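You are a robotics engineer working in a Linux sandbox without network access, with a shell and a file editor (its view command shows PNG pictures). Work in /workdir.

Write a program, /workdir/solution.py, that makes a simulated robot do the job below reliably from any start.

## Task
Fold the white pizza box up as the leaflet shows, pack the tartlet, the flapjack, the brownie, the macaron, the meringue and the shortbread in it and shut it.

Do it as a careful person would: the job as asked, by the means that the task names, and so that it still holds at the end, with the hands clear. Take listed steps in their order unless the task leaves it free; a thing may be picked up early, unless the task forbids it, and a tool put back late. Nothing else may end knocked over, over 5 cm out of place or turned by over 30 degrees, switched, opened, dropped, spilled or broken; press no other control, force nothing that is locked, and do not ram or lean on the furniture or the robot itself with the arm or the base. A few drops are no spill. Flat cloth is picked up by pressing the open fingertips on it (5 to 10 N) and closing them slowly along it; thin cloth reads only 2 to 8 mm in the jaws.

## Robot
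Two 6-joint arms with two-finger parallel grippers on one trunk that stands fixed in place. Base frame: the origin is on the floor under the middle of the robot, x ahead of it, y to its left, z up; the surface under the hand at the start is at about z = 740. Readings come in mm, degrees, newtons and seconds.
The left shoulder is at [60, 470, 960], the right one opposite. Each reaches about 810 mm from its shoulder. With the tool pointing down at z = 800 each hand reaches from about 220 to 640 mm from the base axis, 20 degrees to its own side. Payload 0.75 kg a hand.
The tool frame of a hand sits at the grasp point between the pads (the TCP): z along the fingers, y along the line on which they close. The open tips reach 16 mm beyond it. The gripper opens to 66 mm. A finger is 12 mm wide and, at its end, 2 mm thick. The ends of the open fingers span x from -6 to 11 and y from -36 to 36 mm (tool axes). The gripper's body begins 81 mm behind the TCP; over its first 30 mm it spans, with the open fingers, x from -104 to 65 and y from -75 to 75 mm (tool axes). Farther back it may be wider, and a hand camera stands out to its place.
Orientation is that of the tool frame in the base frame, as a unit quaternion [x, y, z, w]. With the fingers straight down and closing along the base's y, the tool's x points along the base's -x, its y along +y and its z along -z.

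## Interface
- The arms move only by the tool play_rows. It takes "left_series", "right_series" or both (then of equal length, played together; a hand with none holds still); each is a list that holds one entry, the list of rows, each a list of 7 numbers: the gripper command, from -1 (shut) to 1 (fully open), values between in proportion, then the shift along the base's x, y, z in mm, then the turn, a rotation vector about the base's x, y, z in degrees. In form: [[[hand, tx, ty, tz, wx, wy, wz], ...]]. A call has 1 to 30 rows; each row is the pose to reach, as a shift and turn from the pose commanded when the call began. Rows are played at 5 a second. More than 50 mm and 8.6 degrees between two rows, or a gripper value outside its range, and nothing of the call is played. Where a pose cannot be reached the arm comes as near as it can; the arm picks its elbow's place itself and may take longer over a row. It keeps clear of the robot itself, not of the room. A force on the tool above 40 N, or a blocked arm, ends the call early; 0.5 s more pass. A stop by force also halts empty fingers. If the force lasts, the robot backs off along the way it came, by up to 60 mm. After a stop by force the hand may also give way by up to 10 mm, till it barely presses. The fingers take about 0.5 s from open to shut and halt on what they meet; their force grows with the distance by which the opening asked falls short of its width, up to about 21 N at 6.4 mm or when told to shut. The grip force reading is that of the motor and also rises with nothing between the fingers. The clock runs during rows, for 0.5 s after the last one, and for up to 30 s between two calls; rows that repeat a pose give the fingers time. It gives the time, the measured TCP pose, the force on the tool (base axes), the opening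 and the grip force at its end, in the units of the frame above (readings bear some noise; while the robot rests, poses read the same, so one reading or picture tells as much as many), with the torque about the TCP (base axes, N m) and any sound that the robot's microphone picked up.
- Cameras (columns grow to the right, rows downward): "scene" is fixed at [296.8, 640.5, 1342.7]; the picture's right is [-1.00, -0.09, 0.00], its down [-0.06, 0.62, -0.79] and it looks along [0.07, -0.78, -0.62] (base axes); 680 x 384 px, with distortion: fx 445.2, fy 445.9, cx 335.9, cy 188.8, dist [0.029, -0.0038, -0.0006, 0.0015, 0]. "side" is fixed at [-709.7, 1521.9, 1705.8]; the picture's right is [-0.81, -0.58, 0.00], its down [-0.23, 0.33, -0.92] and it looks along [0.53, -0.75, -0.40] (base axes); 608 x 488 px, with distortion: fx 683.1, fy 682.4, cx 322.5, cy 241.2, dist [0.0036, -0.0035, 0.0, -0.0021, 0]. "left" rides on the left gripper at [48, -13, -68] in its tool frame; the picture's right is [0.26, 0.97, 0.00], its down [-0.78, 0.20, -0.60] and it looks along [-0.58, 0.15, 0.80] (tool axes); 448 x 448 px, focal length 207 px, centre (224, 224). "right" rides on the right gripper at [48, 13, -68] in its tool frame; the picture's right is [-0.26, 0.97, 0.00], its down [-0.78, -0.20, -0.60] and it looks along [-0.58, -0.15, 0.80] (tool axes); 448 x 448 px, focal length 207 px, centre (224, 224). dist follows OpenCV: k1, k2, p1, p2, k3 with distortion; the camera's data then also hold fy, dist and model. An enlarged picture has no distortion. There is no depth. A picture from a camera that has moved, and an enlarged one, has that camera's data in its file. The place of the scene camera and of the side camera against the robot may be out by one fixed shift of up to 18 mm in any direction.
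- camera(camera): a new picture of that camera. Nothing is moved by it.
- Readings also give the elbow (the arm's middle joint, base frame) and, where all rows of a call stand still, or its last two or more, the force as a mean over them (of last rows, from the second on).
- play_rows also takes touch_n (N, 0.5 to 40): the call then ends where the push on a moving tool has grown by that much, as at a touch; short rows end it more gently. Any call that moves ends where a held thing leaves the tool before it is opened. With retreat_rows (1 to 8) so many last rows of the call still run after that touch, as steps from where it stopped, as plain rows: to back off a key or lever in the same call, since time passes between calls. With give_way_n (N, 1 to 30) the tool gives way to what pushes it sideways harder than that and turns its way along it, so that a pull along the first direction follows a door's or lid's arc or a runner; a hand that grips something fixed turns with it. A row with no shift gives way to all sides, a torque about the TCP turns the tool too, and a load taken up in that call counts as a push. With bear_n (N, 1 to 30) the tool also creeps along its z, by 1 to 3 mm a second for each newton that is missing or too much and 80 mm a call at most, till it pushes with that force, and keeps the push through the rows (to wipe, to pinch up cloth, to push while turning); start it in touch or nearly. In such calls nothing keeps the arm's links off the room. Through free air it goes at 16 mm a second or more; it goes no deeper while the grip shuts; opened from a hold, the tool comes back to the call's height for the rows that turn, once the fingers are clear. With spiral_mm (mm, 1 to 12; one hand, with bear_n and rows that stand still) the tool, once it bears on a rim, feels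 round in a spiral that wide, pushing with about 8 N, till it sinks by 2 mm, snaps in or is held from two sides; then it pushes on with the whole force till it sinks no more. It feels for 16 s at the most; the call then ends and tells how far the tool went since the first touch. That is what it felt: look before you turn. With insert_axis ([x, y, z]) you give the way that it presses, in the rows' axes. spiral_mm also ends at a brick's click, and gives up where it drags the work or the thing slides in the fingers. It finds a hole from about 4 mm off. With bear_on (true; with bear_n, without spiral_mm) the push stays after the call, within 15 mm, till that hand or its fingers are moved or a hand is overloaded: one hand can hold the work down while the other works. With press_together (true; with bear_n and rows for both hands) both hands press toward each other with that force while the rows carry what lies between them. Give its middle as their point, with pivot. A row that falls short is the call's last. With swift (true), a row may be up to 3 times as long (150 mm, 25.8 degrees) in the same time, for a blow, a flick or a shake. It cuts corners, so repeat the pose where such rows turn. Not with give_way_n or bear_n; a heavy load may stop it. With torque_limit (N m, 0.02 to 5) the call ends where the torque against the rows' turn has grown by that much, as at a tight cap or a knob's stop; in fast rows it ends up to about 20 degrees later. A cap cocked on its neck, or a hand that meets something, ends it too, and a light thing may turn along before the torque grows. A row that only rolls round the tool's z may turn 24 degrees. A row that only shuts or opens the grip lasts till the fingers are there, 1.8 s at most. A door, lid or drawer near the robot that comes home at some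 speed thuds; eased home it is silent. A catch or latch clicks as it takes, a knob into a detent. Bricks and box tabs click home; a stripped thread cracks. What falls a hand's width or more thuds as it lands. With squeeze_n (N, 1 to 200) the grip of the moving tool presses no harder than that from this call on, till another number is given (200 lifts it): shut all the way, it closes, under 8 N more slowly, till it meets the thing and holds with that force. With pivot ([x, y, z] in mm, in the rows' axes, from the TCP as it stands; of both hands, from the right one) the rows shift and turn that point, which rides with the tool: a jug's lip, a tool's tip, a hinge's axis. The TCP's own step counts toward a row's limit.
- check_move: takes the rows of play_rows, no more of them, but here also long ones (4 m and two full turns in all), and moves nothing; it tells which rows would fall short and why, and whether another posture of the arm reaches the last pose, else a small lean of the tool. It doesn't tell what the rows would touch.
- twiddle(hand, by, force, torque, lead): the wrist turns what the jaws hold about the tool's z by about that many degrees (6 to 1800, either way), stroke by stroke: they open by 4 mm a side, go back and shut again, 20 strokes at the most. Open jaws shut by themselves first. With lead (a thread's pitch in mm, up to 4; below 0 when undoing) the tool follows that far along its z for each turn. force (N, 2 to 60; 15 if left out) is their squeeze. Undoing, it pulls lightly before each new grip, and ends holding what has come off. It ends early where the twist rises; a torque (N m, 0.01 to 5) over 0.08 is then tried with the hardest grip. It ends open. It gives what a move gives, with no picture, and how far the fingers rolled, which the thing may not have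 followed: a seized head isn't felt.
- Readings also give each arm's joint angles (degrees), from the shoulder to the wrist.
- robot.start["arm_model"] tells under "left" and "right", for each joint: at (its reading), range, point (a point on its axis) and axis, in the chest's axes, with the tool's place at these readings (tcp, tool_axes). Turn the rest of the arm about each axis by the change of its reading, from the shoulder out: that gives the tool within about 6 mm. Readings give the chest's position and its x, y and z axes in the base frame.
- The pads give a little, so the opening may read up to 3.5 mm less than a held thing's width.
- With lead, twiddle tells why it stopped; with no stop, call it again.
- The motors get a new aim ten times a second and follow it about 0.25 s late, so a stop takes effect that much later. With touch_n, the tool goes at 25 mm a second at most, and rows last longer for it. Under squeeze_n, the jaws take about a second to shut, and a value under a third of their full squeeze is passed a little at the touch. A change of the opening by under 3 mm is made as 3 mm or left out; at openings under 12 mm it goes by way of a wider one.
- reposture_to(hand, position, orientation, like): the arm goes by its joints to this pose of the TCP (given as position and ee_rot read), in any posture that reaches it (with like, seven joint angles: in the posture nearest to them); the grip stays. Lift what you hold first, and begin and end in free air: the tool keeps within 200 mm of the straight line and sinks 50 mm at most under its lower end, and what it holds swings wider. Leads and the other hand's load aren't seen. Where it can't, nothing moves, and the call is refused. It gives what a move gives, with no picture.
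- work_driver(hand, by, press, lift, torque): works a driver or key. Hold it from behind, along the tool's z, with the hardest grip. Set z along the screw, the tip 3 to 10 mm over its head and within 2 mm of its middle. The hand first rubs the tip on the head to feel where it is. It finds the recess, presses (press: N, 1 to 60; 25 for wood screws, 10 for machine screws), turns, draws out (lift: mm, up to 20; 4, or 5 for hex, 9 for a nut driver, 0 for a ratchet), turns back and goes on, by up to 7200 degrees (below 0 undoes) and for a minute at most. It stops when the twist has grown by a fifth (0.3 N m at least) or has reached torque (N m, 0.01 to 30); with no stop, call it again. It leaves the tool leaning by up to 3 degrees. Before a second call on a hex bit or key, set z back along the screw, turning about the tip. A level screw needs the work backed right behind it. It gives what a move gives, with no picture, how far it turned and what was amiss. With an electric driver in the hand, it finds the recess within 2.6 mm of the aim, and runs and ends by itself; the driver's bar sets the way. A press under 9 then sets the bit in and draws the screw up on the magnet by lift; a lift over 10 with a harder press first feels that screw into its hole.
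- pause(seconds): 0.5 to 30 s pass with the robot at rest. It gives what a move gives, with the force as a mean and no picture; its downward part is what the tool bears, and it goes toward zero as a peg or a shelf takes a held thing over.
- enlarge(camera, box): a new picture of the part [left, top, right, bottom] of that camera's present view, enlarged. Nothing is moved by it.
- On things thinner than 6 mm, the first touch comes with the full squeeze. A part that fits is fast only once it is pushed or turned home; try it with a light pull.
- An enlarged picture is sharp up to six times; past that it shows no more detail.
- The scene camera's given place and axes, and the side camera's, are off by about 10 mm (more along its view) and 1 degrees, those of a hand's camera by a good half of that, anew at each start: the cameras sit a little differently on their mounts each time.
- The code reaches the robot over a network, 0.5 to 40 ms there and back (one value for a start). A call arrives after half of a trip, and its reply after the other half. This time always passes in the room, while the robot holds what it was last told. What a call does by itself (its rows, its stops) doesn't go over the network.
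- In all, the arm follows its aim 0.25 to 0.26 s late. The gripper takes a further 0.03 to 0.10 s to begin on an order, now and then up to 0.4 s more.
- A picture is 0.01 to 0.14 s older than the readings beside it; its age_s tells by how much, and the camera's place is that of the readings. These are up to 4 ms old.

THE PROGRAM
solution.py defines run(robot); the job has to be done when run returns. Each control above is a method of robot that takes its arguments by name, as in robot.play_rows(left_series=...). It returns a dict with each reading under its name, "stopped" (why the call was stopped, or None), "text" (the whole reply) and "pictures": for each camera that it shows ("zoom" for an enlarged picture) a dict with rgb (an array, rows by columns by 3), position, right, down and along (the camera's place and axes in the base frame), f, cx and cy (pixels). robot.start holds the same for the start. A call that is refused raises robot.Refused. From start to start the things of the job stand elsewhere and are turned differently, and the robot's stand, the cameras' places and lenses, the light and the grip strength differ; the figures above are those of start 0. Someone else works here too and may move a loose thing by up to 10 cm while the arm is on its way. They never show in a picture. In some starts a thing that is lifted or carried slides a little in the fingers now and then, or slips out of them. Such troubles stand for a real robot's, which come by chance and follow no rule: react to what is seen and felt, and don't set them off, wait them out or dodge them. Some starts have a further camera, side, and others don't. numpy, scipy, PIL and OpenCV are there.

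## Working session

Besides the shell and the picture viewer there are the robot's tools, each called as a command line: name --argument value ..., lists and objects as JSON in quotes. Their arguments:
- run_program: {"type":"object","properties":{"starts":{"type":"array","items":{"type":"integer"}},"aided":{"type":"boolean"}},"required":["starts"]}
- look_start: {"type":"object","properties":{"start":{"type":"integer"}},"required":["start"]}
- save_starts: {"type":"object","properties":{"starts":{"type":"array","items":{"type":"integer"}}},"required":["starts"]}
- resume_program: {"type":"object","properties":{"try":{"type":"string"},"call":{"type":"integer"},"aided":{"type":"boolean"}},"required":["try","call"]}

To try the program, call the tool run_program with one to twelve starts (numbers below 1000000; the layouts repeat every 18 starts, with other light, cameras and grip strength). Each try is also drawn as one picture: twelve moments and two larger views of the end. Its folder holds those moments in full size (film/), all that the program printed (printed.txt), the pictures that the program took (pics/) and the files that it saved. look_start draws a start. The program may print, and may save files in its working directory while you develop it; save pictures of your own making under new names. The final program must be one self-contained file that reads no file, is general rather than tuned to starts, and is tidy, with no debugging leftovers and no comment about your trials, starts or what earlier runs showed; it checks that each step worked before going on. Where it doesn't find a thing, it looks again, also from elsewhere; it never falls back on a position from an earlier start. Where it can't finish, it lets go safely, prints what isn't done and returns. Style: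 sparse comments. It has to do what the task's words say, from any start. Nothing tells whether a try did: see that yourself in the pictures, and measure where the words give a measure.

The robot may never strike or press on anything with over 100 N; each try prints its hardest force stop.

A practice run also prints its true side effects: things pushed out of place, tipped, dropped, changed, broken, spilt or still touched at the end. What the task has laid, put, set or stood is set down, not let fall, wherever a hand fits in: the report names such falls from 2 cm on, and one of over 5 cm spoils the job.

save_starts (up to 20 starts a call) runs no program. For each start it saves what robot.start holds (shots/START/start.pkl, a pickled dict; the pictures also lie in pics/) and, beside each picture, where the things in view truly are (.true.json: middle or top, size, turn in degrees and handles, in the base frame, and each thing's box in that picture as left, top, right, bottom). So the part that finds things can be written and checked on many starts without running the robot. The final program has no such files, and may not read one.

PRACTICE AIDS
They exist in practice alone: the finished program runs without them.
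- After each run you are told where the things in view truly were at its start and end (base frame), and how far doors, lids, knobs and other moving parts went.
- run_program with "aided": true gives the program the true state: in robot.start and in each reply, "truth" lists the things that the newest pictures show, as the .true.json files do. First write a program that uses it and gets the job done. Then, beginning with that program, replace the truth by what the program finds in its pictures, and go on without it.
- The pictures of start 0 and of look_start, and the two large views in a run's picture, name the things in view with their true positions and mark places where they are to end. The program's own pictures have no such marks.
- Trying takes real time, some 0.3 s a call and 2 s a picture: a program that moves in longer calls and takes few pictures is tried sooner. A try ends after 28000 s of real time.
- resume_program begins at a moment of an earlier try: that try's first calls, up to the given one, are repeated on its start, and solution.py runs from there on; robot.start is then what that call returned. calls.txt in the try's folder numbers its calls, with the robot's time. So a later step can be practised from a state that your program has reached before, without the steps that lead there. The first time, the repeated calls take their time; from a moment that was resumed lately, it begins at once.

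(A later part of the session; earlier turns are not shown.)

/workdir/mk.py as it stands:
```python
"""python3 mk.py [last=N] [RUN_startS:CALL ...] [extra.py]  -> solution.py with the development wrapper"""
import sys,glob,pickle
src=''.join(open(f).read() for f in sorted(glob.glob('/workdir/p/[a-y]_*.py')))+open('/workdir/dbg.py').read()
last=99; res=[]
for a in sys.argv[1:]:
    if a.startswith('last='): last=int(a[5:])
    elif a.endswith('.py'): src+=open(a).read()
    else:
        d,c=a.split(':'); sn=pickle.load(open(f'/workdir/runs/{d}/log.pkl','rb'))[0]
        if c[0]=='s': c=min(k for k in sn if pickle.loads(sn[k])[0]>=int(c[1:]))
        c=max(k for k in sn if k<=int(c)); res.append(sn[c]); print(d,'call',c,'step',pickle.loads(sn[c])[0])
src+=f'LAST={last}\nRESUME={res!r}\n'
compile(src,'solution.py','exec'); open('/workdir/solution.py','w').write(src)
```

```bash
cd /workdir; cat p/k_pack.py p/f_room.py; cat dbg.py
```

```text
# ---------------------------------------------------------------- packing

SPOTS = {'tartlet': (-48, 32), 'flapjack': (24, 58), 'brownie': (47, -54),
         'macaron': (-46, -51), 'meringue': (51, 2), 'shortbread': (-1, -17)}
TILTS = np.arange(0, 41, 5)
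SQUEEZE = 4.5


def hand_surface(opening):
    finger = [(x, y, -h) for h in (0, 9, 18, 27, 40, 54)
              for x in (-5.1 - .345 * h, 5.1 + .2 * h) for y in (.12 * h, 2.2 + .33 * h)]
    fingers = np.r_[finger, FINGER[6:10]] + (0, opening / 2, 0)
    body = [(x, 30, -h) for x, h in ((43, 72), (60, 78), (77, 84), (-50, 90), (-70, 97), (-88, 100), (-107, 104))]
    half = np.r_[fingers, body]
    return np.r_[half, half * (1, -1, 1)]


def pastry_outline(name):
    length, width = PASTRIES[name][:2]
    ways = ray(np.arange(0, 360, 15)).T
    radii = width / 2 if not length else 1 / (abs(ways) / (length / 2, width / 2)).max(1, keepdims=True)
    return np.c_[ways * radii, np.zeros(len(ways))]


def grasp_pose(grasp):
    """A grasp is the x and y of the pastry's middle, the z of its foot, and the hand's yaw, tilt and lean."""
    *point, yaw, tilt, lean = grasp
    height = 3 + 5.1 * sin(tilt) + 25 * abs(sin(lean))
    R = rot(Z * yaw) @ rot(-Y * tilt) @ rot(X * lean) @ down()
    return frame(R, point + Z * height + rot(Z * yaw) @ X * 6 * sin(tilt))


class Clutter:
    """How far points are from the box's walls and from the other pastries."""
    CORNER, SIZE = np.array([150, -500]), (640, 1000)

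    def __init__(self, bench, without):
        cells = np.float32(np.indices(self.SIZE).transpose(1, 2, 0) + self.CORNER + .5)
        x, y = ((cells - bench.pose[:2]) @ rot(Z * bench.pose[2])[:2, :2]).transpose(2, 0, 1)
        self.walls = np.max([np.min([98.5 - abs(x), y + 96, 100 - y], 0), abs(x) - 106, -110 - y], 0)
        self.food = np.full(self.SIZE, 99.)
        for name, place in bench.places().items():
            if name != without:
                self.food = np.minimum(self.food, beyond_outline(name, place[2], cells - place[:2]))

    def clearance(self, points, from_walls=0, top=26):
        i, j = np.moveaxis(np.clip(points[..., :2] - self.CORNER, 0, np.array(self.SIZE) - 1).astype(int), -1, 0)
        z = points[..., 2] - TABLE
        return np.minimum(np.maximum(self.walls[i, j] - from_walls, z - 53), np.maximum(self.food[i, j], z - top)).min(-1)


class Packer:
    """Takes one pastry gently by its sides and sets it down in the box."""

    def __init__(self, bench, name):
        self.bench, self.name = bench, name
        self.length, self.width = PASTRIES[name][:2]
        self.opening, self.outline = min(66, self.width + 22), pastry_outline(name)

    def picks(self, arm, clutter):
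        """For each tilt, the best score and grasp."""
        x, y, yaw = self.bench.pastries[self.name]
        foot = TABLE + 4 * (self.bench.room.from_tray(np.array([x, y, TABLE])) < 0)
        bearing, surface = heading((x, y) - arm.shoulder[:2]), hand_surface(self.opening)
        rolls = wrap(yaw - bearing + np.arange(0, 360, 15 if not self.length else 90 if self.length == self.width else 180))
        for tilt in TILTS:
            grasps = np.array([(x, y, foot, bearing + roll, tilt, lean) for roll in rolls[abs(rolls) < 115]
                               for lean in (0, -5, 5, -10, 10, -15, 15)])
            T = np.array([grasp_pose(grasp) for grasp in grasps])
            score = np.minimum(np.minimum(2 * clutter.clearance(carried(T, surface)), self.bench.room.margin(arm, T, True) + 6), 14)
            score -= .4 * abs(grasps[:, 5]) + .01 * abs(grasps[:, 3] - bearing)
            yield score.max(), grasps[score.argmax()]

    def puts(self, arm, clutter, tilts=TILTS):
        """For each tilt, the best score and grasp for setting the pastry down."""
        spots = np.stack(np.meshgrid(np.arange(-72, 73, 3), np.arange(-72, 69, 3), [CARD]), -1).reshape(-1, 3)
        off = .04 * (len(PASTRIES) - len(self.bench.packed)) * np.linalg.norm(spots[:, :2] - SPOTS[self.name], axis=1)
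        spots, surface = apply(self.bench.box, spots), hand_surface(self.width + 6)
        bearing = heading(self.bench.pose[:2] - arm.shoulder[:2])
        square = bearing + (self.bench.pose[2] - bearing + 45) % 90 - 45
        for tilt in tilts:
            best = -np.inf, None
            for yaw in square + np.arange(-45, 46, 15):
                own = clutter.clearance(spots[:, None] + self.outline @ rot(Z * yaw).T, 5) + 1
                cost = off + .3 * np.maximum(12 - own, 0)
                k = np.argsort(cost - 2 * np.minimum(own, 7))[:400]
                T = np.tile(grasp_pose((0, 0, 0, yaw, tilt, 0)), (len(k), 1, 1))
                T[:, :3, 3] += spots[k]
                free = 2 * np.minimum(own[k], clutter.clearance(carried(T, surface), -1, 18))
                score = np.minimum(np.minimum(free, self.bench.room.margin(arm, T, True) + 8), 14) - cost[k]
                score -= abs(yaw - square) * (.12 if self.length else .005)
                if score.max() > best[0]:
                    best = score.max(), np.r_[spots[k[score.argmax()]], yaw, tilt, 0]
            yield best

    def plan(self):
        """The hand and the grasps; the pastry may be set down a little tilted."""
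        clutter, plans = Clutter(self.bench, self.name), []
        for hand in (self.bench.left, self.bench.right):
            picks = list(self.picks(hand.arm, clutter))
            for score, put in self.puts(hand.arm, clutter):
                plans += [(other + score - .25 * abs(pick[4] - put[4]) - .04 * put[4], hand, pick, put)
                          for other, pick in picks if abs(pick[4] - put[4]) <= 20]
            best = max(plans, key=lambda plan: plan[0])
            if best[0] > 6:
                break
        if best[0] < -15:
            raise Failed(f'the {self.name} is out of reach')
        _, self.hand, self.pick, self.put = best

    def locate(self):
        """Finds the pastry anew: near where it was, else anywhere."""
        bench, near = self.bench, self.bench.places()[self.name]
        bench.right.park()
        for roll in (0, 60, -60):
            bench.left.view((*near[:2], TABLE), 290, roll, 12)
            place = find_pastry(bench.left.arm.look(), self.name, near, 110)
            if place is not None:
                return bench.note(self.name, place)
        bench.find_pastries([self.name])

    def take(self):
        """Tells whether the pastry is in the fingers."""
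        bench = self.bench
        self.plan()
        hand, arm = self.hand, self.hand.arm
        bench.other(hand).park()
        hand.visit(inv(bench.box) @ shift(z=95) @ grasp_pose(self.pick), 66)
        place = find_pastry(arm.look(), self.name, self.pick, 15)
        if place is None or np.linalg.norm(place[:2] - self.pick[:2]) > 20:
            return False
        self.pick[:2] = bench.pastries[self.name][:2] = place[:2]
        if self.length > self.width:
            self.pick[3] += (place[2] - self.pick[3] + 90) % 180 - 90
        T = grasp_pose(self.pick)
        arm.go(shift(z=25) @ T, self.opening, step=25)
        arm.settle(2, 1.5)
        arm.go(T, step=8)
        arm.settle(1, 1.5)
        arm.grip(0, 9, SQUEEZE)
        if -10 < arm.width - self.width < 7:
            return True
        arm.grip(66, 3)
        arm.rise(50, step=15)
        return False

    def carry(self, start, end):
        """From grasp to grasp, no higher than needed; stays above the last."""
        clutter, surface = Clutter(self.bench, self.name), hand_surface(self.width)
        n = int(max(np.linalg.norm(end[:2] - start[:2]) / 18, abs(end - start)[3:].max() / 5)) + 2
        way, lifts, heights = np.linspace(start, end, n), np.arange(14, 90, 3), []
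        for grasp in way:
            points = np.r_[apply(grasp_pose(grasp), surface), self.outline @ rot(Z * grasp[3]).T + grasp[:3] - 4 * Z]
            heights.append(lifts[np.argmax(clutter.clearance(points + lifts[:, None, None] * Z) > 7)])
        heights = [max(heights[max(k - 1, 0):k + 2]) for k in range(n)]
        poses = [shift(z=height) @ grasp_pose(grasp) for height, grasp in zip(heights, way)]
        self.hand.arm.go(poses[0], step=12, slips=0)
        self.hand.arm.play(poses + poses[-1:], slips=0)

    def set_down(self):
        bench, arm, start = self.bench, self.hand.arm, self.pick
        for _ in range(3):
            self.carry(start, self.put)
            start, before = self.put, (bench.pose, bench.angles)
            bench.glance(self.hand, enough=.75)
            if np.linalg.norm(bench.pose - before[0]) < 18:    # so little of the box shows here that only a big move counts
                bench.pose, bench.angles = before
                break
            self.put = next(self.puts(arm, Clutter(bench, self.name), [self.put[4]]))[1]
        T = grasp_pose(self.put)
        arm.go(shift(z=13) @ T, step=12)
        arm.settle(2, 1.5)
        arm.go(shift(z=-1) @ T, step=4, hold=1)
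        if arm.width < self.width - 12:
            raise Blocked(f'the {self.name} has slipped out')
        arm.grip(arm.width + 8, 3)
        bench.note(self.name, self.put[[0, 1, 3]])
        arm.go(shift(z=12) @ arm.goal @ shift(z=-14), step=8)
        self.hand.clear()

    def recover(self):
        """After a stop: sets the pastry down where it came from if it is still held."""
        hand = self.hand
        if abs(hand.arm.width - self.width) < 12:
            try:
                hand.clear(75)
                hand.arm.go(shift(z=75) @ grasp_pose(self.pick), step=18, turn=5)
                hand.arm.go(grasp_pose(self.pick), step=8, hold=1)
            except Blocked:
                pass
        self.bench.note(self.name, np.r_[hand.arm.pose[:2, 3], 0], packed=False)
        hand.back_off(min(66, self.width + 12))

    def pack(self):
        for _ in range(8):
            if self.name in self.bench.packed:
                return
            try:
                if self.take():
                    self.set_down()
                    continue
            except Blocked:
                self.recover()
            self.locate()
        raise Failed(f'the {self.name} could not be packed')


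def pack_needs(bench, share=1):
    return [(bench.left, grasp_pose((*SPOTS[name], CARD, 105, share * tilt, 0)))
            for name, tilt in (('tartlet', 22), ('flapjack', 24), ('macaron', 16), ('brownie', 12))]


# ---------------------------------------------------------------- the room on the table

HAND = np.array([(x, side * y, z) for x, y, z in
                 [(-8, 36, 0), (8, 36, 0), (-11, 46, -27), (11, 46, -27), (-12, 57, -54), (15, 57, -54), (0, 78, -66), (0, 78, -94),
                  (0, 78, -130), (45, 35, -68), (77, 30, -84), (77, 20, -130), (-107, 35, -106), (-107, 20, -155),
                  (-70, 70, -110), (35, 35, -230), (-35, 35, -230)] for side in (1, -1)])
KEEP_OUT = 184, 842    # the robot keeps its hands in front of or above this corner of its beam


def carried(T, points):
    """The points in each of many frames."""
    return points @ np.swapaxes(T[..., :3, :3], -1, -2) + T[..., None, :3, 3]


def yielding(clearance, give):
    """For a limit that may be passed by a little where nothing else leaves room."""
    return np.clip(3.5 + 2 * clearance / give, clearance, clearance + give)


class Room:
    """What limits the hands and the box. Clearances are in mm, for arrays of points or poses."""

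    def __init__(self, pose):
        blank, self.misread = apply(on_table(pose), EDGE_POINT), {'left': np.zeros(3), 'right': np.zeros(3)}
        self.edge, self.end = blank[:, 0].min(), blank[:, 1].min() - 110    # the table's near edge and right end
        self.foot, self.slant = pose[0] + 150, 0    # the leaflet: x at y = 0, and dx / dy
        self.left_end, self.right_end = 150, -1000
        self.tray, self.tray_size = shift(y=1000), 0

    def survey(self, views, pose):
        """Finds the leaflet's foot and the table's near edge, as straight steps in the views laid on the table."""
        corner, size, scale = np.array([BEAM, -720]), (200, 300), 3
        cells = corner + (np.indices(size).transpose(1, 2, 0) + .5) * scale
        blank = panel_at((cells - pose[:2]) @ rot(Z * pose[2])[:2, :2]) >= 0
        free = cv2.erode(np.uint8(~blank), np.ones((5, 5), np.uint8))
        rises, changes, counts = np.zeros((3, *size), np.float32)
        for view in views:
            rgb, seen = view.from_above(corner, size, scale, TABLE)
            step = 2 * np.gradient(np.log(np.float32(rgb) + 10), axis=0)
            seen = cv2.erode(np.uint8(seen), np.ones((3, 3), np.uint8)) * free
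            rises += np.clip(step.min(2), -.3, .3) * seen
            changes += np.clip(abs(step).max(2), 0, .2) * seen
            counts += seen
        (x, y), best = cells.transpose(2, 0, 1), [10, .06]
        reach = apply(on_table(pose), EDGE_POINT)[:, 0]
        self.foot, self.edge = reach.max(), min(reach.min(), BEAM)
        self.misread = {view.arm.name: np.minimum(view.arm.misread(frame(down(), (250, -150, 780))), 4) for view in views}
        for slant in np.arange(-.2, .21, .01):
            path = np.stack(np.broadcast_arrays(np.arange(size[1]), (x + slant * (y - pose[1]) - BEAM) / scale - .5), -1)
            seen = sample(counts, path)
            rise, change = (sample(total, path) / (seen + .3) for total in (rises, changes))
            score = rise.sum(1) * (x[:, 0] > pose[0] + 120)
            k = score.argmax()
            if score[k] > best[0]:
                best[0], self.foot, self.slant = score[k], x[k, 0] - slant * pose[1] - 3, slant
                along = y[0, np.convolve(rise[k] > .15, np.ones(9), 'same') > 7]
                self.left_end = along.max(initial=-150) + 30
                self.right_end = min(along.min(initial=0) - 40, self.left_end - 485)
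            score = change.sum(1) / ((seen > .5).sum(1) + 30) * (x[:, 0] < pose[0] - 90)
            if abs(slant) < .07 and score.max() > best[1]:
                best[1], self.edge = score.max(), min(x[score.argmax(), 0], pose[0] - 130)

    def set_tray(self, places):
        middle, size, yaw = cv2.minAreaRect(np.float32([p[:2] for p in places]))
        self.tray, self.tray_size = on_table((*middle, yaw)), np.array(size) / 2 + 47
        self.left_end = min([self.left_end] + [y - 60 for x, y, _ in places if x + 25 > self.foot + self.slant * y])

    def from_leaflet(self, points):
        x, y, z = np.moveaxis(points, -1, 0)
        before = self.foot + self.slant * y + .33 * (z - TABLE) - x
        return np.max([before, y - self.left_end, np.minimum(self.right_end - y, before + 110)], 0)

    def from_beam(self, points):
        return (points[..., ::2] - KEEP_OUT).max(-1)

    def from_tray(self, points):
        x, y, z = np.moveaxis(apply(inv(self.tray), points), -1, 0)
        length, width = np.broadcast_to(self.tray_size, 2)
        return np.max([abs(x) - length, abs(y) - width, 3 * (z - 26)], 0)

    def margin(self, arm, T, plain=False):
        hand = carried(T, HAND)
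        from_shoulder = np.linalg.norm((hand - arm.shoulder)[..., :2], axis=-1) - 110
        from_beam = self.from_beam(hand + self.misread[arm.name])
        return np.minimum(arm.slack(T, plain), np.min([self.from_leaflet(hand), from_beam, from_shoulder], (0, -1)))

    def work_margin(self, arm, T):
        """The margin, with the fingers also off the tray, and over the table where they press."""
        tips = carried(T, HAND[:4])
        over_table = np.maximum(tips[..., 0] - self.edge + 10, 10 * (tips[..., 2] - TABLE - 10))
        return np.minimum(self.margin(arm, T), np.minimum(over_table, self.from_tray(tips) - 5).min(-1))

    def box_margin(self, boxes, angles):
        index = np.flatnonzero(~EDGE_CREASE | (EDGE_PANEL == 0))[::14]
        points = carried(boxes, apply(shift(z=-TABLE), edge_points(stacked(angles, (0, 0, 0)), index)))
        beam = np.maximum(self.from_beam(points) + 9, 3 * (BEAM_HEIGHTS[0] - points[..., 2]))
        free = np.min([yielding(self.from_leaflet(points), 30), yielding(points[..., 1] - self.end, 70),
                       self.from_tray(points), beam], (0, -1))
        weight = carried(boxes, np.array([(0, 0, 0), centre_of_mass(angles)]))
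        return np.minimum(free, weight[..., 0].min(-1) - self.edge - 40)

    def vantage(self, arm, target, distance, lean=(0, 0), roll=0, aim=18, floor=TABLE + 70):
        """The free pose nearest to the wish from which the camera sees the target, aim degrees off the tool's axis.
        The lean is toward the shoulder and across."""
        bearing, best = heading(target - arm.shoulder), np.inf
        for more, across, farther in np.ndindex(9, 5, 4):
            more, across = 8 * (more - 4), 12 * (across - 2)
            R = rot(Z * bearing) @ rot((lean[1] + across, -lean[0] - more, 0)) @ down(-roll)
            sight = (distance + 50 * farther) * np.array([-sin(aim), 0, cos(aim)])
            T = frame(R, target - R @ (arm.mount[:3, 3] + sight))
            short = max(0, 25 - self.margin(arm, T, True)) + max(0, floor - carried(T, HAND)[:, 2].min())
            cost = 3 * short + np.hypot(more, across) + 9 * farther + 4 * max(0, lean[0] + more - 36)
            if cost < best:
                best, pose = cost, T
        return shift(*ray(bearing) * min(0, arm.slack(pose) - 15)) @ pose


# ================================================================ development only
import pickle, time, traceback
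np.set_printoptions(suppress=True, linewidth=200, precision=1)
TN = {'right side': 'near wall', 'left side': 'far wall', 'right front ear': 'near front ear', 'left front ear': 'far front ear',
      'right back ear': 'near back ear', 'left back ear': 'far back ear', 'front wall': 'front', 'wall top': 'rim', 'inner wall': 'inner',
      'back wall': 'back', 'lid': 'lid', 'right lid wing': 'near wing', 'left lid wing': 'far wing', 'lid flap': 'flap'}
def short(n): return ''.join(w[0] for w in n.split()) + n.split()[-1][1] if ' ' in n else n
class D: n = 0; snaps = {}; looks = []; bench = None; step = 0; truth = {}; box = None; things = {}; calls = []; tb = None
def say(*a, loud=False):
    with open('log.txt', 'a') as f: print(f"#{D.n} {D.bench.link.last.get('time', 0):.0f}s", *a, file=f)
    if loud: print(f"#{D.n}", *a)
def safe(f):
    try: return f()
    except Exception as e: return 'DBG ' + repr(e)
def state():
    b = D.bench
    arms = {h.arm.name: {k: v for k, v in h.arm.__dict__.items() if k != 'link'} for h in (b.right, b.left)}
    for a in arms.values(): a['chain'] = a['chain'].__dict__
    rest = {k: v for k, v in b.__dict__.items() if k not in ('link', 'right', 'left', 'room')}
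    return pickle.dumps((D.step, D.n, arms, rest, b.room and b.room.__dict__, {k: v for k, v in b.link.last.items() if k not in ('pictures', 'truth', 'arm_model')}))
def restore(robot, blob):
    D.step, D.n, arms, rest, room, last = pickle.loads(blob)
    b = Bench.__new__(Bench); b.link = Link(robot); b.link.last = last; b.__dict__.update(rest)
    b.room = None
    if room: b.room = Room.__new__(Room); b.room.__dict__.update(room)
    for n, st in arms.items():
        h = Hand.__new__(Hand); h.bench = b; h.arm = Arm.__new__(Arm); h.arm.__dict__.update(st); h.arm.link = b.link; b.link.arms.append(h.arm)
        h.arm.chain = Chain.__new__(Chain); h.arm.chain.__dict__.update(st['chain']); setattr(b, n, h)
    return b
_call = Link.__call__
def call(self, control, **kw):
    D.n += 1; r = _call(self, control, **kw)
    for t in r.get('truth') or []:
        D.things[t['name']] = t
        if 'now' in t: D.truth[TN[t['name'][16:]]] = t['now']
    if 'right_position' in r: D.calls.append((D.n, control, {k: v for k, v in r.items() if k not in ('pictures', 'truth', 'text')}))
    if r.get('stopped'): say('STOP', r['stopped'][11:70])
    if 'heard' in r['text']: say([l for l in r['text'].split('\n') if 'heard' in l])
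    if control == 'pause': D.snaps[D.n] = state()
    return r
Link.__call__ = call
_lose = Arm.lose
def lose(self, why):
    if not self.link.last['stopped']: say('LOST', self.name, why, self.goal[:3, 3], self.pose[:3, 3], self.joints, self.planned)
    _lose(self, why)
Arm.lose = lose
_look = Arm.look
def look(self):
    v = _look(self); D.looks.append((D.n, self.name, v.joints, v.width, dict(D.truth), {k: t for k, t in D.things.items() if 'now' not in t})); return v
Arm.look = look
_glance = Bench.glance
_S = Sighting.__init__
def S(self, *a, **k): _S(self, *a, **k); D.sightings.append(self)
D.sightings = []
def glance(self, hand, *a, **k):
    p0, d0 = self.pose, dict(self.doubts); D.sightings = []; Sighting.__init__ = S; ok = _glance(self, hand, *a, **k); Sighting.__init__ = _S
    def tell():
        s = max(D.sightings, key=lambda s: (s.angles is self.angles, s.score())); n = len(D.sightings)
        show = [n for n in self.doubts if d0[n] > 2 or abs(s.angles[n] - D.truth.get(n, s.angles[n])) > 3]
        return ' '.join(map(str, ['see' if ok else 'BLIND', hand.arm.name[0], *s.pose.round().astype(int), 'd%.0f' % np.linalg.norm(s.pose - p0), '%.2f/%d' % (s.agreement(), s.seen.sum()) + '*' * int(n > 1),
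            *['%s %.0f(%.0f)' % (short(n), s.angles[n], D.truth.get(n, np.nan)) + '?' * int(s.doubt[n] > 2.5) for n in show]]))
    say(safe(tell)); D.sightings = []; return ok
Bench.glance = glance
_move = Bench.move_box
def move_box(self, grip, target):
    say('MOVE', self.pose.round(), '->', *np.round(target), 'grip', grip[:3, 3]); _move(self, grip, target)
Bench.move_box = move_box
def trace(cls, name, after=lambda self, r, *a: ''):
    f = getattr(cls, name)
    def g(self, *a, **k):
        r = f(self, *a, **k); say(' ', name, getattr(self, 'name', ''), safe(lambda: after(self, r, *a))); return r
    setattr(cls, name, g)
_B = Blocked.__init__
def B(self, *a): _B(self, *a); a[0].startswith(('left arm', 'right arm')) or say('BLOCKED', *a)
Blocked.__init__ = B
trace(Flap, 'feel', lambda s, r: 'level %.1f skew %.1f' % (s.level, s.skew))
trace(Flap, 'overbend', lambda s, r, top: 'top %.0f %.0f' % (top, r))
_letgo = Flap.let_go
def let_go(self): say('  bite', self.name, 'tilt %.0f w %.1f x %.1f extra %.0f' % (self.stance[1], self.hand.arm.width, self.tip(-1)[0], self.extra)); _letgo(self)
Flap.let_go = let_go
trace(Bench, 'calibrate', lambda s, r: (s.pose.round(), {k: round(float(v), 2) for k, v in s.room.__dict__.items() if 'tray' not in k and k != 'misread'}))
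def tr(*names): return ' '.join('%s=%.0f' % (short(n), D.truth.get(n, np.nan)) for n in names)
def peek(): D.bench.link('camera', camera='scene') if D.bench.link.robot.start.get('truth') is not None or D.truth else 0
def food(name):
    t = [t for k, t in D.things.items() if name in k]
    return np.r_[t[0]['centre'], t[0]['yaw']] if t else np.full(4, np.nan)
def at(hand): return (hand.pose[:3, 3], 'w%.1f' % hand.arm.width, hand.arm.force)
trace(Front, 'meet_edge', lambda s, r, f: '%d %.1f lev %.1f' % (f, r, s.level)); trace(Front, 'lift'); trace(Front, 'roll_over', lambda s, r: (s.tip, s.push)); trace(Front, 'latch', lambda s, r: s.bench.link.clicks); trace(Front, 'straddle'); trace(Front, 'close_up', lambda s, r: '%.1f' % s.hand.arm.width)
trace(Lid, 'lift_by_flap'); trace(Lid, 'push_upright'); trace(Lid, 'lower'); trace(Lid, 'tuck', lambda s, r: s.helper.pose[:3, 3]); trace(Lid, 'press_home')
trace(Packer, 'take', lambda s, r: '%s %s w%.1f pick %s true %s' % (r, s.hand.arm.name[0], s.hand.arm.width, s.pick, food(s.name)))
trace(Packer, 'set_down', lambda s, r: 'put %s' % s.put); trace(Packer, 'recover'); trace(Packer, 'locate', lambda s, r: s.bench.pastries[s.name])
trace(Bench, 'check_packed', lambda s, r: {k[:2]: (v.round().astype(int).tolist(), (food(k) - np.r_[s.pastries[k][:2], TABLE, 0]).round().tolist()) for k, v in s.packed.items()})
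trace(Bench, 'find_pastries', lambda s, r, n: {k[:2]: (food(k)[:2] - v[:2]).round().tolist() for k, v in s.pastries.items()})
def run(robot):
    if RESUME and robot.start['time'] > 0:
        key = lambda r: np.r_[r['right_position'], r['left_position']]
        blob = min(RESUME, key=lambda b: abs(key(pickle.loads(b)[-1]) - key(robot.start)).sum() + abs(pickle.loads(b)[-1]['time'] - robot.start['time']))
        D.bench = restore(robot, blob)
    else:
        D.bench = Bench(robot)
    try:
        if 'main' in globals(): main(D.bench)
        else:
            for D.step in range(D.step, min(LAST, len(STEPS))):
                say('==', STEPS[D.step][0], time.strftime('%H:%M', time.gmtime())); D.bench.pause(.5); attempt(D.bench, STEPS[D.step][1])
            D.step += 1; D.bench.pause(.5)
            if LAST > 7: D.bench.left.park(); D.bench.right.park()
            say('end', {short(k): v for k, v in D.truth.items() if abs(v) > 1}, loud=True)
    except Exception:
        say('EXC', traceback.format_exc()[-1500:]); print(D.n, STEPS[min(D.step, 7)][0], traceback.format_exc()[-220:])
    finally:
        pickle.dump((D.snaps, D.looks, D.calls), open('log.pkl', 'wb'))
```

```bash
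cd /workdir; python3 mk.py
```

```text
(no output)
```

run_program --starts '[117,118,125,110,124,126,127,129,130,132,133,137]' --aided true

```text
start 117: the program ran to its end; ended at 1876 s after 1339 calls; force stops 0; side effects: none; picture: runs/101_start117/film.png
truly, at the start (base frame, mm): white pizza box middle [438.0, -298.0, 741.0], turned -166.0 degrees; tartlet middle [529.0, 70.0, 753.0], turned 108.0 degrees; white pizza box inside top [438.0, -299.0, 743.0], turned -166.0 degrees; flapjack middle [510.0, 149.0, 753.0], turned -168.0 degrees; brownie middle [446.0, 49.0, 754.0], turned 99.0 degrees; macaron middle [426.0, 128.0, 754.0], turned 111.0 degrees; meringue middle [363.0, 28.0, 754.0], turned -163.0 degrees; shortbread middle [343.0, 107.0, 752.0], turned -170.0 degrees; small baking tray middle [436.0, 89.0, 744.0], turned 104.0 degrees; white pizza box right front ear middle [284.0, -199.0, 741.0], turned to -0.0 degrees (shut 90.0, open 0.0); white pizza box wall top middle [400.0, -144.0, 741.0], turned to 0.0 degrees (shut 90.0, open 0.0); white pizza box inner wall middle [393.0, -118.0, 741.0], turned to 0.0 degrees (shut 90.0, open 0.0); white pizza box front wall middle [406.0, -171.0, 741.0], turned to -0.0 degrees (shut 90.0, open 0.0); white pizza box right side middle [316.0, -328.0, 741.0], turned to 0.0 degrees (shut 90.0, open 0.0); white pizza box left front ear middle [528.0, -139.0, 741.0], turned to -0.0 degrees (shut 90.0, open 0.0); white pizza box left side middle [560.0, -268.0, 741.0], turned to 0.0 degrees (shut 90.0, open 0.0)
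truly, at the end (base frame, mm): white pizza box middle [410.0, -159.0, 741.0], turned -173.0 degrees; tartlet middle [461.0, -155.0, 752.0], turned 83.0 degrees; white pizza box inside top [411.0, -161.0, 743.0], turned -173.0 degrees; flapjack middle [360.0, -182.0, 752.0], turned 97.0 degrees; brownie middle [359.0, -110.0, 753.0], turned 96.0 degrees; macaron middle [450.0, -102.0, 753.0], turned 71.0 degrees; meringue middle [407.0, -144.0, 753.0], turned -155.0 degrees; shortbread middle [425.0, -214.0, 751.0], turned -173.0 degrees; white pizza box right back ear middle [349.0, -271.0, 766.0], turned to 89.6 degrees (shut 90.0, open 0.0); white pizza box back wall middle [424.0, -265.0, 766.0], turned to 89.8 degrees (shut 90.0, open 0.0); small baking tray middle [437.0, 95.0, 744.0], turned 102.0 degrees; white pizza box left back ear middle [497.0, -253.0, 766.0], turned to 89.6 degrees (shut 90.0, open 0.0); white pizza box right lid wing middle [315.0, -174.0, 767.0], turned to 93.1 degrees (shut 90.0, open 0.0); white pizza box right side middle [309.0, -172.0, 766.0], turned to 89.4 degrees (shut 90.0, open 0.0); white pizza box lid middle [411.0, -165.0, 786.0], turned to 92.0 degrees (shut 90.0, open 0.0)
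truly, parts that move: white pizza box right front ear turns from 90 (shut) to 0 (open) degrees: -0 at the start, -22.3 to 140.5 on the way, 89.6 at the end; white pizza box wall top turns from 90 (shut) to 0 (open) degrees: 0 at the start, -0.2 to 97.5 on the way, 82.5 at the end; white pizza box inner wall turns from 90 (shut) to 0 (open) degrees: 0 at the start, -1.6 to 110.9 on the way, 96.6 at the end; white pizza box front wall turns from 90 (shut) to 0 (open) degrees: -0 at the start, -0 to 92.6 on the way, 89.4 at the end; white pizza box right side turns from 90 (shut) to 0 (open) degrees: 0 at the start, 0 to 146 on the way, 89.4 at the end; white pizza box left front ear turns from 90 (shut) to 0 (open) degrees: -0 at the start, -15 to 143.7 on the way, 89.6 at the end; white pizza box left side turns from 90 (shut) to 0 (open) degrees: 0 at the start, 0 to 143.1 on the way, 89.4 at the end; white pizza box right back ear turns from 90 (shut) to 0 (open) degrees: 0 at the start, -22.7 to 154.5 on the way, 89.6 at the end
#1339 end {'nfea': 89.6, 'rim': 82.5, 'inner': 96.6, 'front': 89.4, 'nwa': 89.4, 'ffea': 89.6, 'fwa': 89.4, 'nbea': 89.6, 'back': 89.8, 'nwi': 93.1, 'lid': 92.0, 'fbea': 89.6, 'flap': 88.2, 'fwi': 96.2}

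start 118: the program ran to its end; ended at 1513 s after 1092 calls; force stops 0; side effects: none; picture: runs/101_start118/film.png
truly, at the start (base frame, mm): white pizza box middle [267.0, -233.0, 741.0], turned 173.0 degrees; tartlet middle [441.0, -21.0, 753.0], turned 27.0 degrees; white pizza box inside top [267.0, -234.0, 743.0], turned 173.0 degrees; flapjack middle [516.0, 12.0, 753.0], turned 111.0 degrees; brownie middle [407.0, 58.0, 754.0], turned 18.0 degrees; macaron middle [483.0, 91.0, 754.0], turned 30.0 degrees; meringue middle [374.0, 138.0, 754.0], turned 116.0 degrees; shortbread middle [449.0, 170.0, 752.0], turned 109.0 degrees; white pizza box left side middle [392.0, -249.0, 741.0], turned to 0.0 degrees (shut 90.0, open 0.0); white pizza box left front ear middle [408.0, -117.0, 741.0], turned to -0.0 degrees (shut 90.0, open 0.0); small baking tray middle [445.0, 75.0, 744.0], turned 23.0 degrees; white pizza box front wall middle [283.0, -103.0, 741.0], turned to -0.0 degrees (shut 90.0, open 0.0); white pizza box wall top middle [287.0, -76.0, 741.0], turned to 0.0 degrees (shut 90.0, open 0.0); box leaflet middle [602.0, -333.0, 873.0], turned -88.0 degrees; white pizza box inner wall middle [290.0, -49.0, 741.0], turned to 0.0 degrees (shut 90.0, open 0.0); white pizza box left back ear middle [375.0, -378.0, 741.0], turned to 0.0 degrees (shut 90.0, open 0.0)
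truly, at the end (base frame, mm): white pizza box middle [329.0, -257.0, 741.0], turned 175.0 degrees; tartlet middle [443.0, -19.0, 753.0], turned 28.0 degrees; white pizza box inside top [329.0, -259.0, 743.0], turned 175.0 degrees; flapjack middle [518.0, 14.0, 753.0], turned 112.0 degrees; brownie middle [409.0, 60.0, 754.0], turned 19.0 degrees; macaron middle [483.0, 93.0, 754.0], turned 31.0 degrees; meringue middle [374.0, 139.0, 754.0], turned 117.0 degrees; shortbread middle [449.0, 172.0, 752.0], turned 110.0 degrees; white pizza box left lid wing middle [424.0, -525.0, 742.0], turned to 0.3 degrees (shut 90.0, open 0.0); white pizza box lid middle [309.0, -513.0, 741.0], turned to -0.0 degrees (shut 90.0, open 0.0); white pizza box lid flap middle [299.0, -634.0, 742.0], turned to 0.9 degrees (shut 90.0, open 0.0); white pizza box left back ear middle [396.0, -369.0, 766.0], turned to 83.4 degrees (shut 90.0, open 0.0); white pizza box back wall middle [319.0, -388.0, 741.0], turned to 0.0 degrees (shut 90.0, open 0.0); white pizza box right lid wing middle [193.0, -507.0, 742.0], turned to 0.8 degrees (shut 90.0, open 0.0); white pizza box right back ear middle [247.0, -352.0, 766.0], turned to 94.5 degrees (shut 90.0, open 0.0); white pizza box left side middle [431.0, -266.0, 766.0], turned to 88.9 degrees (shut 90.0, open 0.0)
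truly, parts that move: white pizza box left side turns from 90 (shut) to 0 (open) degrees: 0 at the start, 0 to 148.1 on the way, 88.9 at the end; white pizza box left front ear turns from 90 (shut) to 0 (open) degrees: -0 at the start, -27.8 to 142.5 on the way, 89.6 at the end; white pizza box front wall turns from 90 (shut) to 0 (open) degrees: -0 at the start, -0 to 90.8 on the way, 89.4 at the end; white pizza box wall top turns from 90 (shut) to 0 (open) degrees: 0 at the start, -0.1 to 97.6 on the way, 84.7 at the end; white pizza box inner wall turns from 90 (shut) to 0 (open) degrees: 0 at the start, -1.6 to 109.5 on the way, 94.4 at the end; white pizza box left back ear turns from 90 (shut) to 0 (open) degrees: 0 at the start, -27.9 to 146.1 on the way, 83.4 at the end; white pizza box back wall turns from 90 (shut) to 0 (open) degrees: -0 at the start, -0.5 to 2.2 on the way, 0 at the end; white pizza box right side turns from 90 (shut) to 0 (open) degrees: 0 at the start, 0 to 145.6 on the way, 88.9 at the end
1092 crease the wings and the flap ld(needs_of(flaps) or wishes)
    ~~~~~~~~~^^^^^^^^^^^^^^^^^^^^^^^^^^^
  File "solution.py", line 1526, in fold
    raise Failed(f'the {name} would not stay folded')
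<run_path>.Failed: the far wing would not stay folded

start 125: the program ran to its end; ended at 1569 s after 1070 calls; force stops 2, the hardest at 40 N; side effects: none; picture: runs/101_start125/film.png
truly, at the start (base frame, mm): white pizza box middle [414.0, -131.0, 741.0], turned 170.0 degrees; tartlet middle [579.0, 134.0, 753.0], turned 46.0 degrees; white pizza box inside top [414.0, -133.0, 743.0], turned 170.0 degrees; flapjack middle [639.0, 189.0, 753.0], turned 130.0 degrees; brownie middle [521.0, 198.0, 754.0], turned 37.0 degrees; macaron middle [582.0, 253.0, 754.0], turned 49.0 degrees; meringue middle [463.0, 262.0, 754.0], turned 135.0 degrees; shortbread middle [524.0, 317.0, 752.0], turned 128.0 degrees; white pizza box right side middle [290.0, -109.0, 741.0], turned to 0.0 degrees (shut 90.0, open 0.0); white pizza box right front ear middle [315.0, 21.0, 741.0], turned to -0.0 degrees (shut 90.0, open 0.0); white pizza box front wall middle [438.0, -3.0, 741.0], turned to -0.0 degrees (shut 90.0, open 0.0); white pizza box wall top middle [443.0, 24.0, 741.0], turned to 0.0 degrees (shut 90.0, open 0.0); white pizza box inner wall middle [448.0, 51.0, 741.0], turned to 0.0 degrees (shut 90.0, open 0.0); white pizza box right back ear middle [267.0, -237.0, 741.0], turned to 0.0 degrees (shut 90.0, open 0.0); white pizza box back wall middle [390.0, -260.0, 741.0], turned to -0.0 degrees (shut 90.0, open 0.0); white pizza box left side middle [538.0, -154.0, 741.0], turned to 0.0 degrees (shut 90.0, open 0.0)
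truly, at the end (base frame, mm): white pizza box middle [356.0, 2.0, 741.0], turned -168.0 degrees; tartlet middle [406.0, -18.0, 752.0], turned 29.0 degrees; white pizza box inside top [356.0, 0.0, 743.0], turned -168.0 degrees; flapjack middle [342.0, -51.0, 752.0], turned 101.0 degrees; brownie middle [299.0, 46.0, 753.0], turned 11.0 degrees; macaron middle [388.0, 65.0, 753.0], turned 4.0 degrees; meringue middle [308.0, -2.0, 753.0], turned 72.0 degrees; shortbread middle [361.0, 16.0, 751.0], turned 101.0 degrees; white pizza box wall top middle [334.0, 103.0, 790.0], turned to 85.6 degrees (shut 90.0, open 0.0); white pizza box front wall middle [333.0, 106.0, 766.0], turned to 89.4 degrees (shut 90.0, open 0.0); white pizza box inner wall middle [335.0, 99.0, 766.0], turned to 93.6 degrees (shut 90.0, open 0.0); white pizza box left front ear middle [405.0, 118.0, 766.0], turned to 89.6 degrees (shut 90.0, open 0.0); white pizza box lid flap middle [336.0, 95.0, 763.0], turned to 85.4 degrees (shut 90.0, open 0.0); white pizza box right front ear middle [263.0, 88.0, 766.0], turned to 89.6 degrees (shut 90.0, open 0.0); small baking tray middle [556.0, 214.0, 744.0], turned 42.0 degrees; white pizza box lid middle [357.0, -5.0, 786.0], turned to 94.3 degrees (shut 90.0, open 0.0)
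truly, parts that move: white pizza box right side turns from 90 (shut) to 0 (open) degrees: 0 at the start, 0 to 146.6 on the way, 89.6 at the end; white pizza box right front ear turns from 90 (shut) to 0 (open) degrees: -0 at the start, -23.6 to 146.3 on the way, 89.6 at the end; white pizza box front wall turns from 90 (shut) to 0 (open) degrees: -0 at the start, -0 to 90.7 on the way, 89.4 at the end; white pizza box wall top turns from 90 (shut) to 0 (open) degrees: 0 at the start, -0.2 to 97.3 on the way, 85.6 at the end; white pizza box inner wall turns from 90 (shut) to 0 (open) degrees: 0 at the start, -0.1 to 110.6 on the way, 93.6 at the end; white pizza box right back ear turns from 90 (shut) to 0 (open) degrees: 0 at the start, -24 to 150 on the way, 89.4 at the end; white pizza box back wall turns from 90 (shut) to 0 (open) degrees: -0 at the start, -0.3 to 90.5 on the way, 87.5 at the end; white pizza box left side turns from 90 (shut) to 0 (open) degrees: 0 at the start, 0 to 147.1 on the way, 89.6 at the end
#1070 end {'nwa': 89.6, 'nfea': 89.6, 'front': 89.4, 'rim': 85.6, 'inner': 93.6, 'nbea': 89.4, 'back': 87.5, 'fwa': 89.6, 'lid': 94.3, 'fbea': 89.4, 'nwi': 95.2, 'fwi': 97.5, 'ffea': 89.6, 'flap': 85.4}

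start 110: the program ran to its end; ended at 1804 s after 1257 calls; force stops 5, the hardest at 40 N; side effects: none; picture: runs/101_start110/film.png
truly, at the start (base frame, mm): white pizza box middle [505.0, -363.0, 741.0], turned 153.0 degrees; tartlet middle [656.0, 103.0, 753.0], turned 128.0 degrees; white pizza box inside top [504.0, -364.0, 743.0], turned 153.0 degrees; flapjack middle [610.0, 171.0, 753.0], turned -148.0 degrees; brownie middle [585.0, 54.0, 754.0], turned 119.0 degrees; macaron middle [539.0, 122.0, 754.0], turned 131.0 degrees; meringue middle [514.0, 6.0, 754.0], turned -143.0 degrees; shortbread middle [468.0, 74.0, 752.0], turned -150.0 degrees; white pizza box right front ear middle [452.0, -188.0, 741.0], turned to -0.0 degrees (shut 90.0, open 0.0); white pizza box right side middle [393.0, -306.0, 741.0], turned to 0.0 degrees (shut 90.0, open 0.0); white pizza box front wall middle [564.0, -246.0, 741.0], turned to -0.0 degrees (shut 90.0, open 0.0); white pizza box wall top middle [576.0, -221.0, 741.0], turned to 0.0 degrees (shut 90.0, open 0.0); white pizza box inner wall middle [588.0, -197.0, 741.0], turned to 0.0 degrees (shut 90.0, open 0.0); white pizza box right back ear middle [335.0, -423.0, 741.0], turned to 0.0 degrees (shut 90.0, open 0.0); white pizza box back wall middle [447.0, -480.0, 741.0], turned to -0.0 degrees (shut 90.0, open 0.0); white pizza box left front ear middle [677.0, -300.0, 741.0], turned to -0.0 degrees (shut 90.0, open 0.0)
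truly, at the end (base frame, mm): white pizza box middle [418.0, -229.0, 741.0], turned -160.0 degrees; tartlet middle [466.0, -231.0, 752.0], turned 82.0 degrees; white pizza box inside top [418.0, -231.0, 743.0], turned -160.0 degrees; flapjack middle [401.0, -261.0, 752.0], turned 110.0 degrees; brownie middle [355.0, -192.0, 753.0], turned 109.0 degrees; macaron middle [442.0, -160.0, 753.0], turned 84.0 degrees; meringue middle [415.0, -198.0, 753.0], turned 169.0 degrees; shortbread middle [358.0, -266.0, 751.0], turned 109.0 degrees; white pizza box wall top middle [382.0, -132.0, 790.0], turned to 78.2 degrees (shut 90.0, open 0.0); white pizza box front wall middle [381.0, -129.0, 766.0], turned to 89.5 degrees (shut 90.0, open 0.0); white pizza box inner wall middle [383.0, -136.0, 767.0], turned to 100.8 degrees (shut 90.0, open 0.0); white pizza box left front ear middle [450.0, -108.0, 766.0], turned to 89.6 degrees (shut 90.0, open 0.0); white pizza box right front ear middle [314.0, -157.0, 766.0], turned to 89.6 degrees (shut 90.0, open 0.0); white pizza box lid flap middle [431.0, -267.0, 971.0], turned to 63.7 degrees (shut 90.0, open 0.0); white pizza box left side middle [513.0, -195.0, 766.0], turned to 90.0 degrees (shut 90.0, open 0.0); white pizza box right side middle [322.0, -264.0, 766.0], turned to 89.2 degrees (shut 90.0, open 0.0)
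truly, parts that move: white pizza box right front ear turns from 90 (shut) to 0 (open) degrees: -0 at the start, -16.6 to 145.5 on the way, 89.6 at the end; white pizza box right side turns from 90 (shut) to 0 (open) degrees: 0 at the start, 0 to 143.7 on the way, 89.2 at the end; white pizza box front wall turns from 90 (shut) to 0 (open) degrees: -0 at the start, -0 to 91.7 on the way, 89.5 at the end; white pizza box wall top turns from 90 (shut) to 0 (open) degrees: 0 at the start, -0.1 to 81.1 on the way, 78.2 at the end; white pizza box inner wall turns from 90 (shut) to 0 (open) degrees: 0 at the start, -0.1 to 122.5 on the way, 100.8 at the end; white pizza box right back ear turns from 90 (shut) to 0 (open) degrees: 0 at the start, -17 to 155.9 on the way, 90.7 at the end; white pizza box back wall turns from 90 (shut) to 0 (open) degrees: -0 at the start, -0.8 to 90.5 on the way, 58.7 at the end; white pizza box left front ear turns from 90 (shut) to 0 (open) degrees: -0 at the start, -22.7 to 138.7 on the way, 89.6 at the end
1257 shut the lid  File "solution.py", line 2221, in shut
    Lid(bench).shut()
    ~~~~~~~~~~~~~~~^^
  File "solution.py", line 1944, in shut
    raise Failed('the lid would not stay shut')
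<run_path>.Failed: the lid would not stay shut

start 124: the program ran to its end; ended at 1613 s after 1125 calls; force stops 0; side effects: none; picture: runs/101_start124/film.png
truly, at the start (base frame, mm): white pizza box middle [380.0, -226.0, 741.0], turned -178.0 degrees; tartlet middle [435.0, 226.0, 753.0], turned 172.0 degrees; white pizza box inside top [380.0, -228.0, 743.0], turned -178.0 degrees; flapjack middle [355.0, 242.0, 753.0], turned -104.0 degrees; brownie middle [417.0, 141.0, 754.0], turned 163.0 degrees; macaron middle [337.0, 158.0, 754.0], turned 175.0 degrees; meringue middle [400.0, 57.0, 754.0], turned -99.0 degrees; shortbread middle [319.0, 74.0, 752.0], turned -106.0 degrees; small baking tray middle [377.0, 150.0, 744.0], turned 168.0 degrees; white pizza box front wall middle [375.0, -95.0, 741.0], turned to -0.0 degrees (shut 90.0, open 0.0); white pizza box wall top middle [374.0, -68.0, 741.0], turned to 0.0 degrees (shut 90.0, open 0.0); white pizza box right front ear middle [249.0, -99.0, 741.0], turned to -0.0 degrees (shut 90.0, open 0.0); white pizza box inner wall middle [373.0, -41.0, 741.0], turned to 0.0 degrees (shut 90.0, open 0.0); white pizza box right side middle [254.0, -231.0, 741.0], turned to 0.0 degrees (shut 90.0, open 0.0); white pizza box left front ear middle [500.0, -89.0, 741.0], turned to -0.0 degrees (shut 90.0, open 0.0); white pizza box left side middle [505.0, -221.0, 741.0], turned to 0.0 degrees (shut 90.0, open 0.0)
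truly, at the end (base frame, mm): white pizza box middle [358.0, -122.0, 741.0], turned 168.0 degrees; tartlet middle [399.0, -161.0, 752.0], turned 117.0 degrees; white pizza box inside top [358.0, -124.0, 743.0], turned 168.0 degrees; flapjack middle [322.0, -168.0, 752.0], turned -102.0 degrees; brownie middle [323.0, -62.0, 753.0], turned 73.0 degrees; macaron middle [410.0, -79.0, 753.0], turned 134.0 degrees; meringue middle [306.0, -111.0, 753.0], turned -152.0 degrees; shortbread middle [364.0, -110.0, 751.0], turned -102.0 degrees; small baking tray middle [377.0, 150.0, 744.0], turned 168.0 degrees; white pizza box back wall middle [336.0, -227.0, 766.0], turned to 87.5 degrees (shut 90.0, open 0.0); white pizza box left back ear middle [410.0, -239.0, 766.0], turned to 89.4 degrees (shut 90.0, open 0.0); white pizza box right back ear middle [264.0, -208.0, 766.0], turned to 89.5 degrees (shut 90.0, open 0.0); box leaflet middle [648.0, -342.0, 873.0], turned -91.0 degrees; white pizza box right front ear middle [309.0, -6.0, 766.0], turned to 89.6 degrees (shut 90.0, open 0.0); white pizza box wall top middle [379.0, -21.0, 790.0], turned to 81.1 degrees (shut 90.0, open 0.0)
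truly, parts that move: white pizza box front wall turns from 90 (shut) to 0 (open) degrees: -0 at the start, -0 to 90.7 on the way, 89.5 at the end; white pizza box wall top turns from 90 (shut) to 0 (open) degrees: 0 at the start, -0.1 to 97.6 on the way, 81.1 at the end; white pizza box right front ear turns from 90 (shut) to 0 (open) degrees: -0 at the start, -39.9 to 148.5 on the way, 89.6 at the end; white pizza box inner wall turns from 90 (shut) to 0 (open) degrees: 0 at the start, -1.6 to 111.2 on the way, 98 at the end; white pizza box right side turns from 90 (shut) to 0 (open) degrees: 0 at the start, 0 to 151.7 on the way, 89.8 at the end; white pizza box left front ear turns from 90 (shut) to 0 (open) degrees: -0 at the start, -26.3 to 140.8 on the way, 89.6 at the end; white pizza box left side turns from 90 (shut) to 0 (open) degrees: 0 at the start, 0 to 147.5 on the way, 88.8 at the end; white pizza box back wall turns from 90 (shut) to 0 (open) degrees: -0 at the start, -0.5 to 90.5 on the way, 87.5 at the end
#1125 end {'front': 89.5, 'rim': 81.1, 'nfea': 89.6, 'inner': 98.0, 'nwa': 89.8, 'ffea': 89.6, 'fwa': 88.8, 'back': 87.5, 'nbea': 89.5, 'fbea': 89.4, 'lid': 94.3, 'nwi': 94.4, 'fwi': 99.3, 'flap': 85.4}

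start 126: the program ran to its end; ended at 1465 s after 1003 calls; force stops 0; side effects: none; picture: runs/101_start126/film.png
truly, at the start (base frame, mm): white pizza box middle [452.0, -228.0, 741.0], turned -175.0 degrees; tartlet middle [434.0, 248.0, 753.0], turned -114.0 degrees; white pizza box inside top [452.0, -230.0, 743.0], turned -175.0 degrees; flapjack middle [395.0, 176.0, 753.0], turned -30.0 degrees; brownie middle [510.0, 208.0, 754.0], turned -123.0 degrees; macaron middle [471.0, 135.0, 754.0], turned -111.0 degrees; meringue middle [586.0, 167.0, 754.0], turned -25.0 degrees; shortbread middle [547.0, 95.0, 752.0], turned -32.0 degrees; white pizza box front wall middle [440.0, -98.0, 741.0], turned to -0.0 degrees (shut 90.0, open 0.0); white pizza box wall top middle [437.0, -70.0, 741.0], turned to 0.0 degrees (shut 90.0, open 0.0); white pizza box inner wall middle [435.0, -44.0, 741.0], turned to 0.0 degrees (shut 90.0, open 0.0); white pizza box right front ear middle [315.0, -108.0, 741.0], turned to -0.0 degrees (shut 90.0, open 0.0); white pizza box right side middle [327.0, -240.0, 741.0], turned to 0.0 degrees (shut 90.0, open 0.0); white pizza box left front ear middle [564.0, -84.0, 741.0], turned to -0.0 degrees (shut 90.0, open 0.0); small baking tray middle [490.0, 171.0, 744.0], turned -118.0 degrees; white pizza box left side middle [577.0, -216.0, 741.0], turned to 0.0 degrees (shut 90.0, open 0.0)
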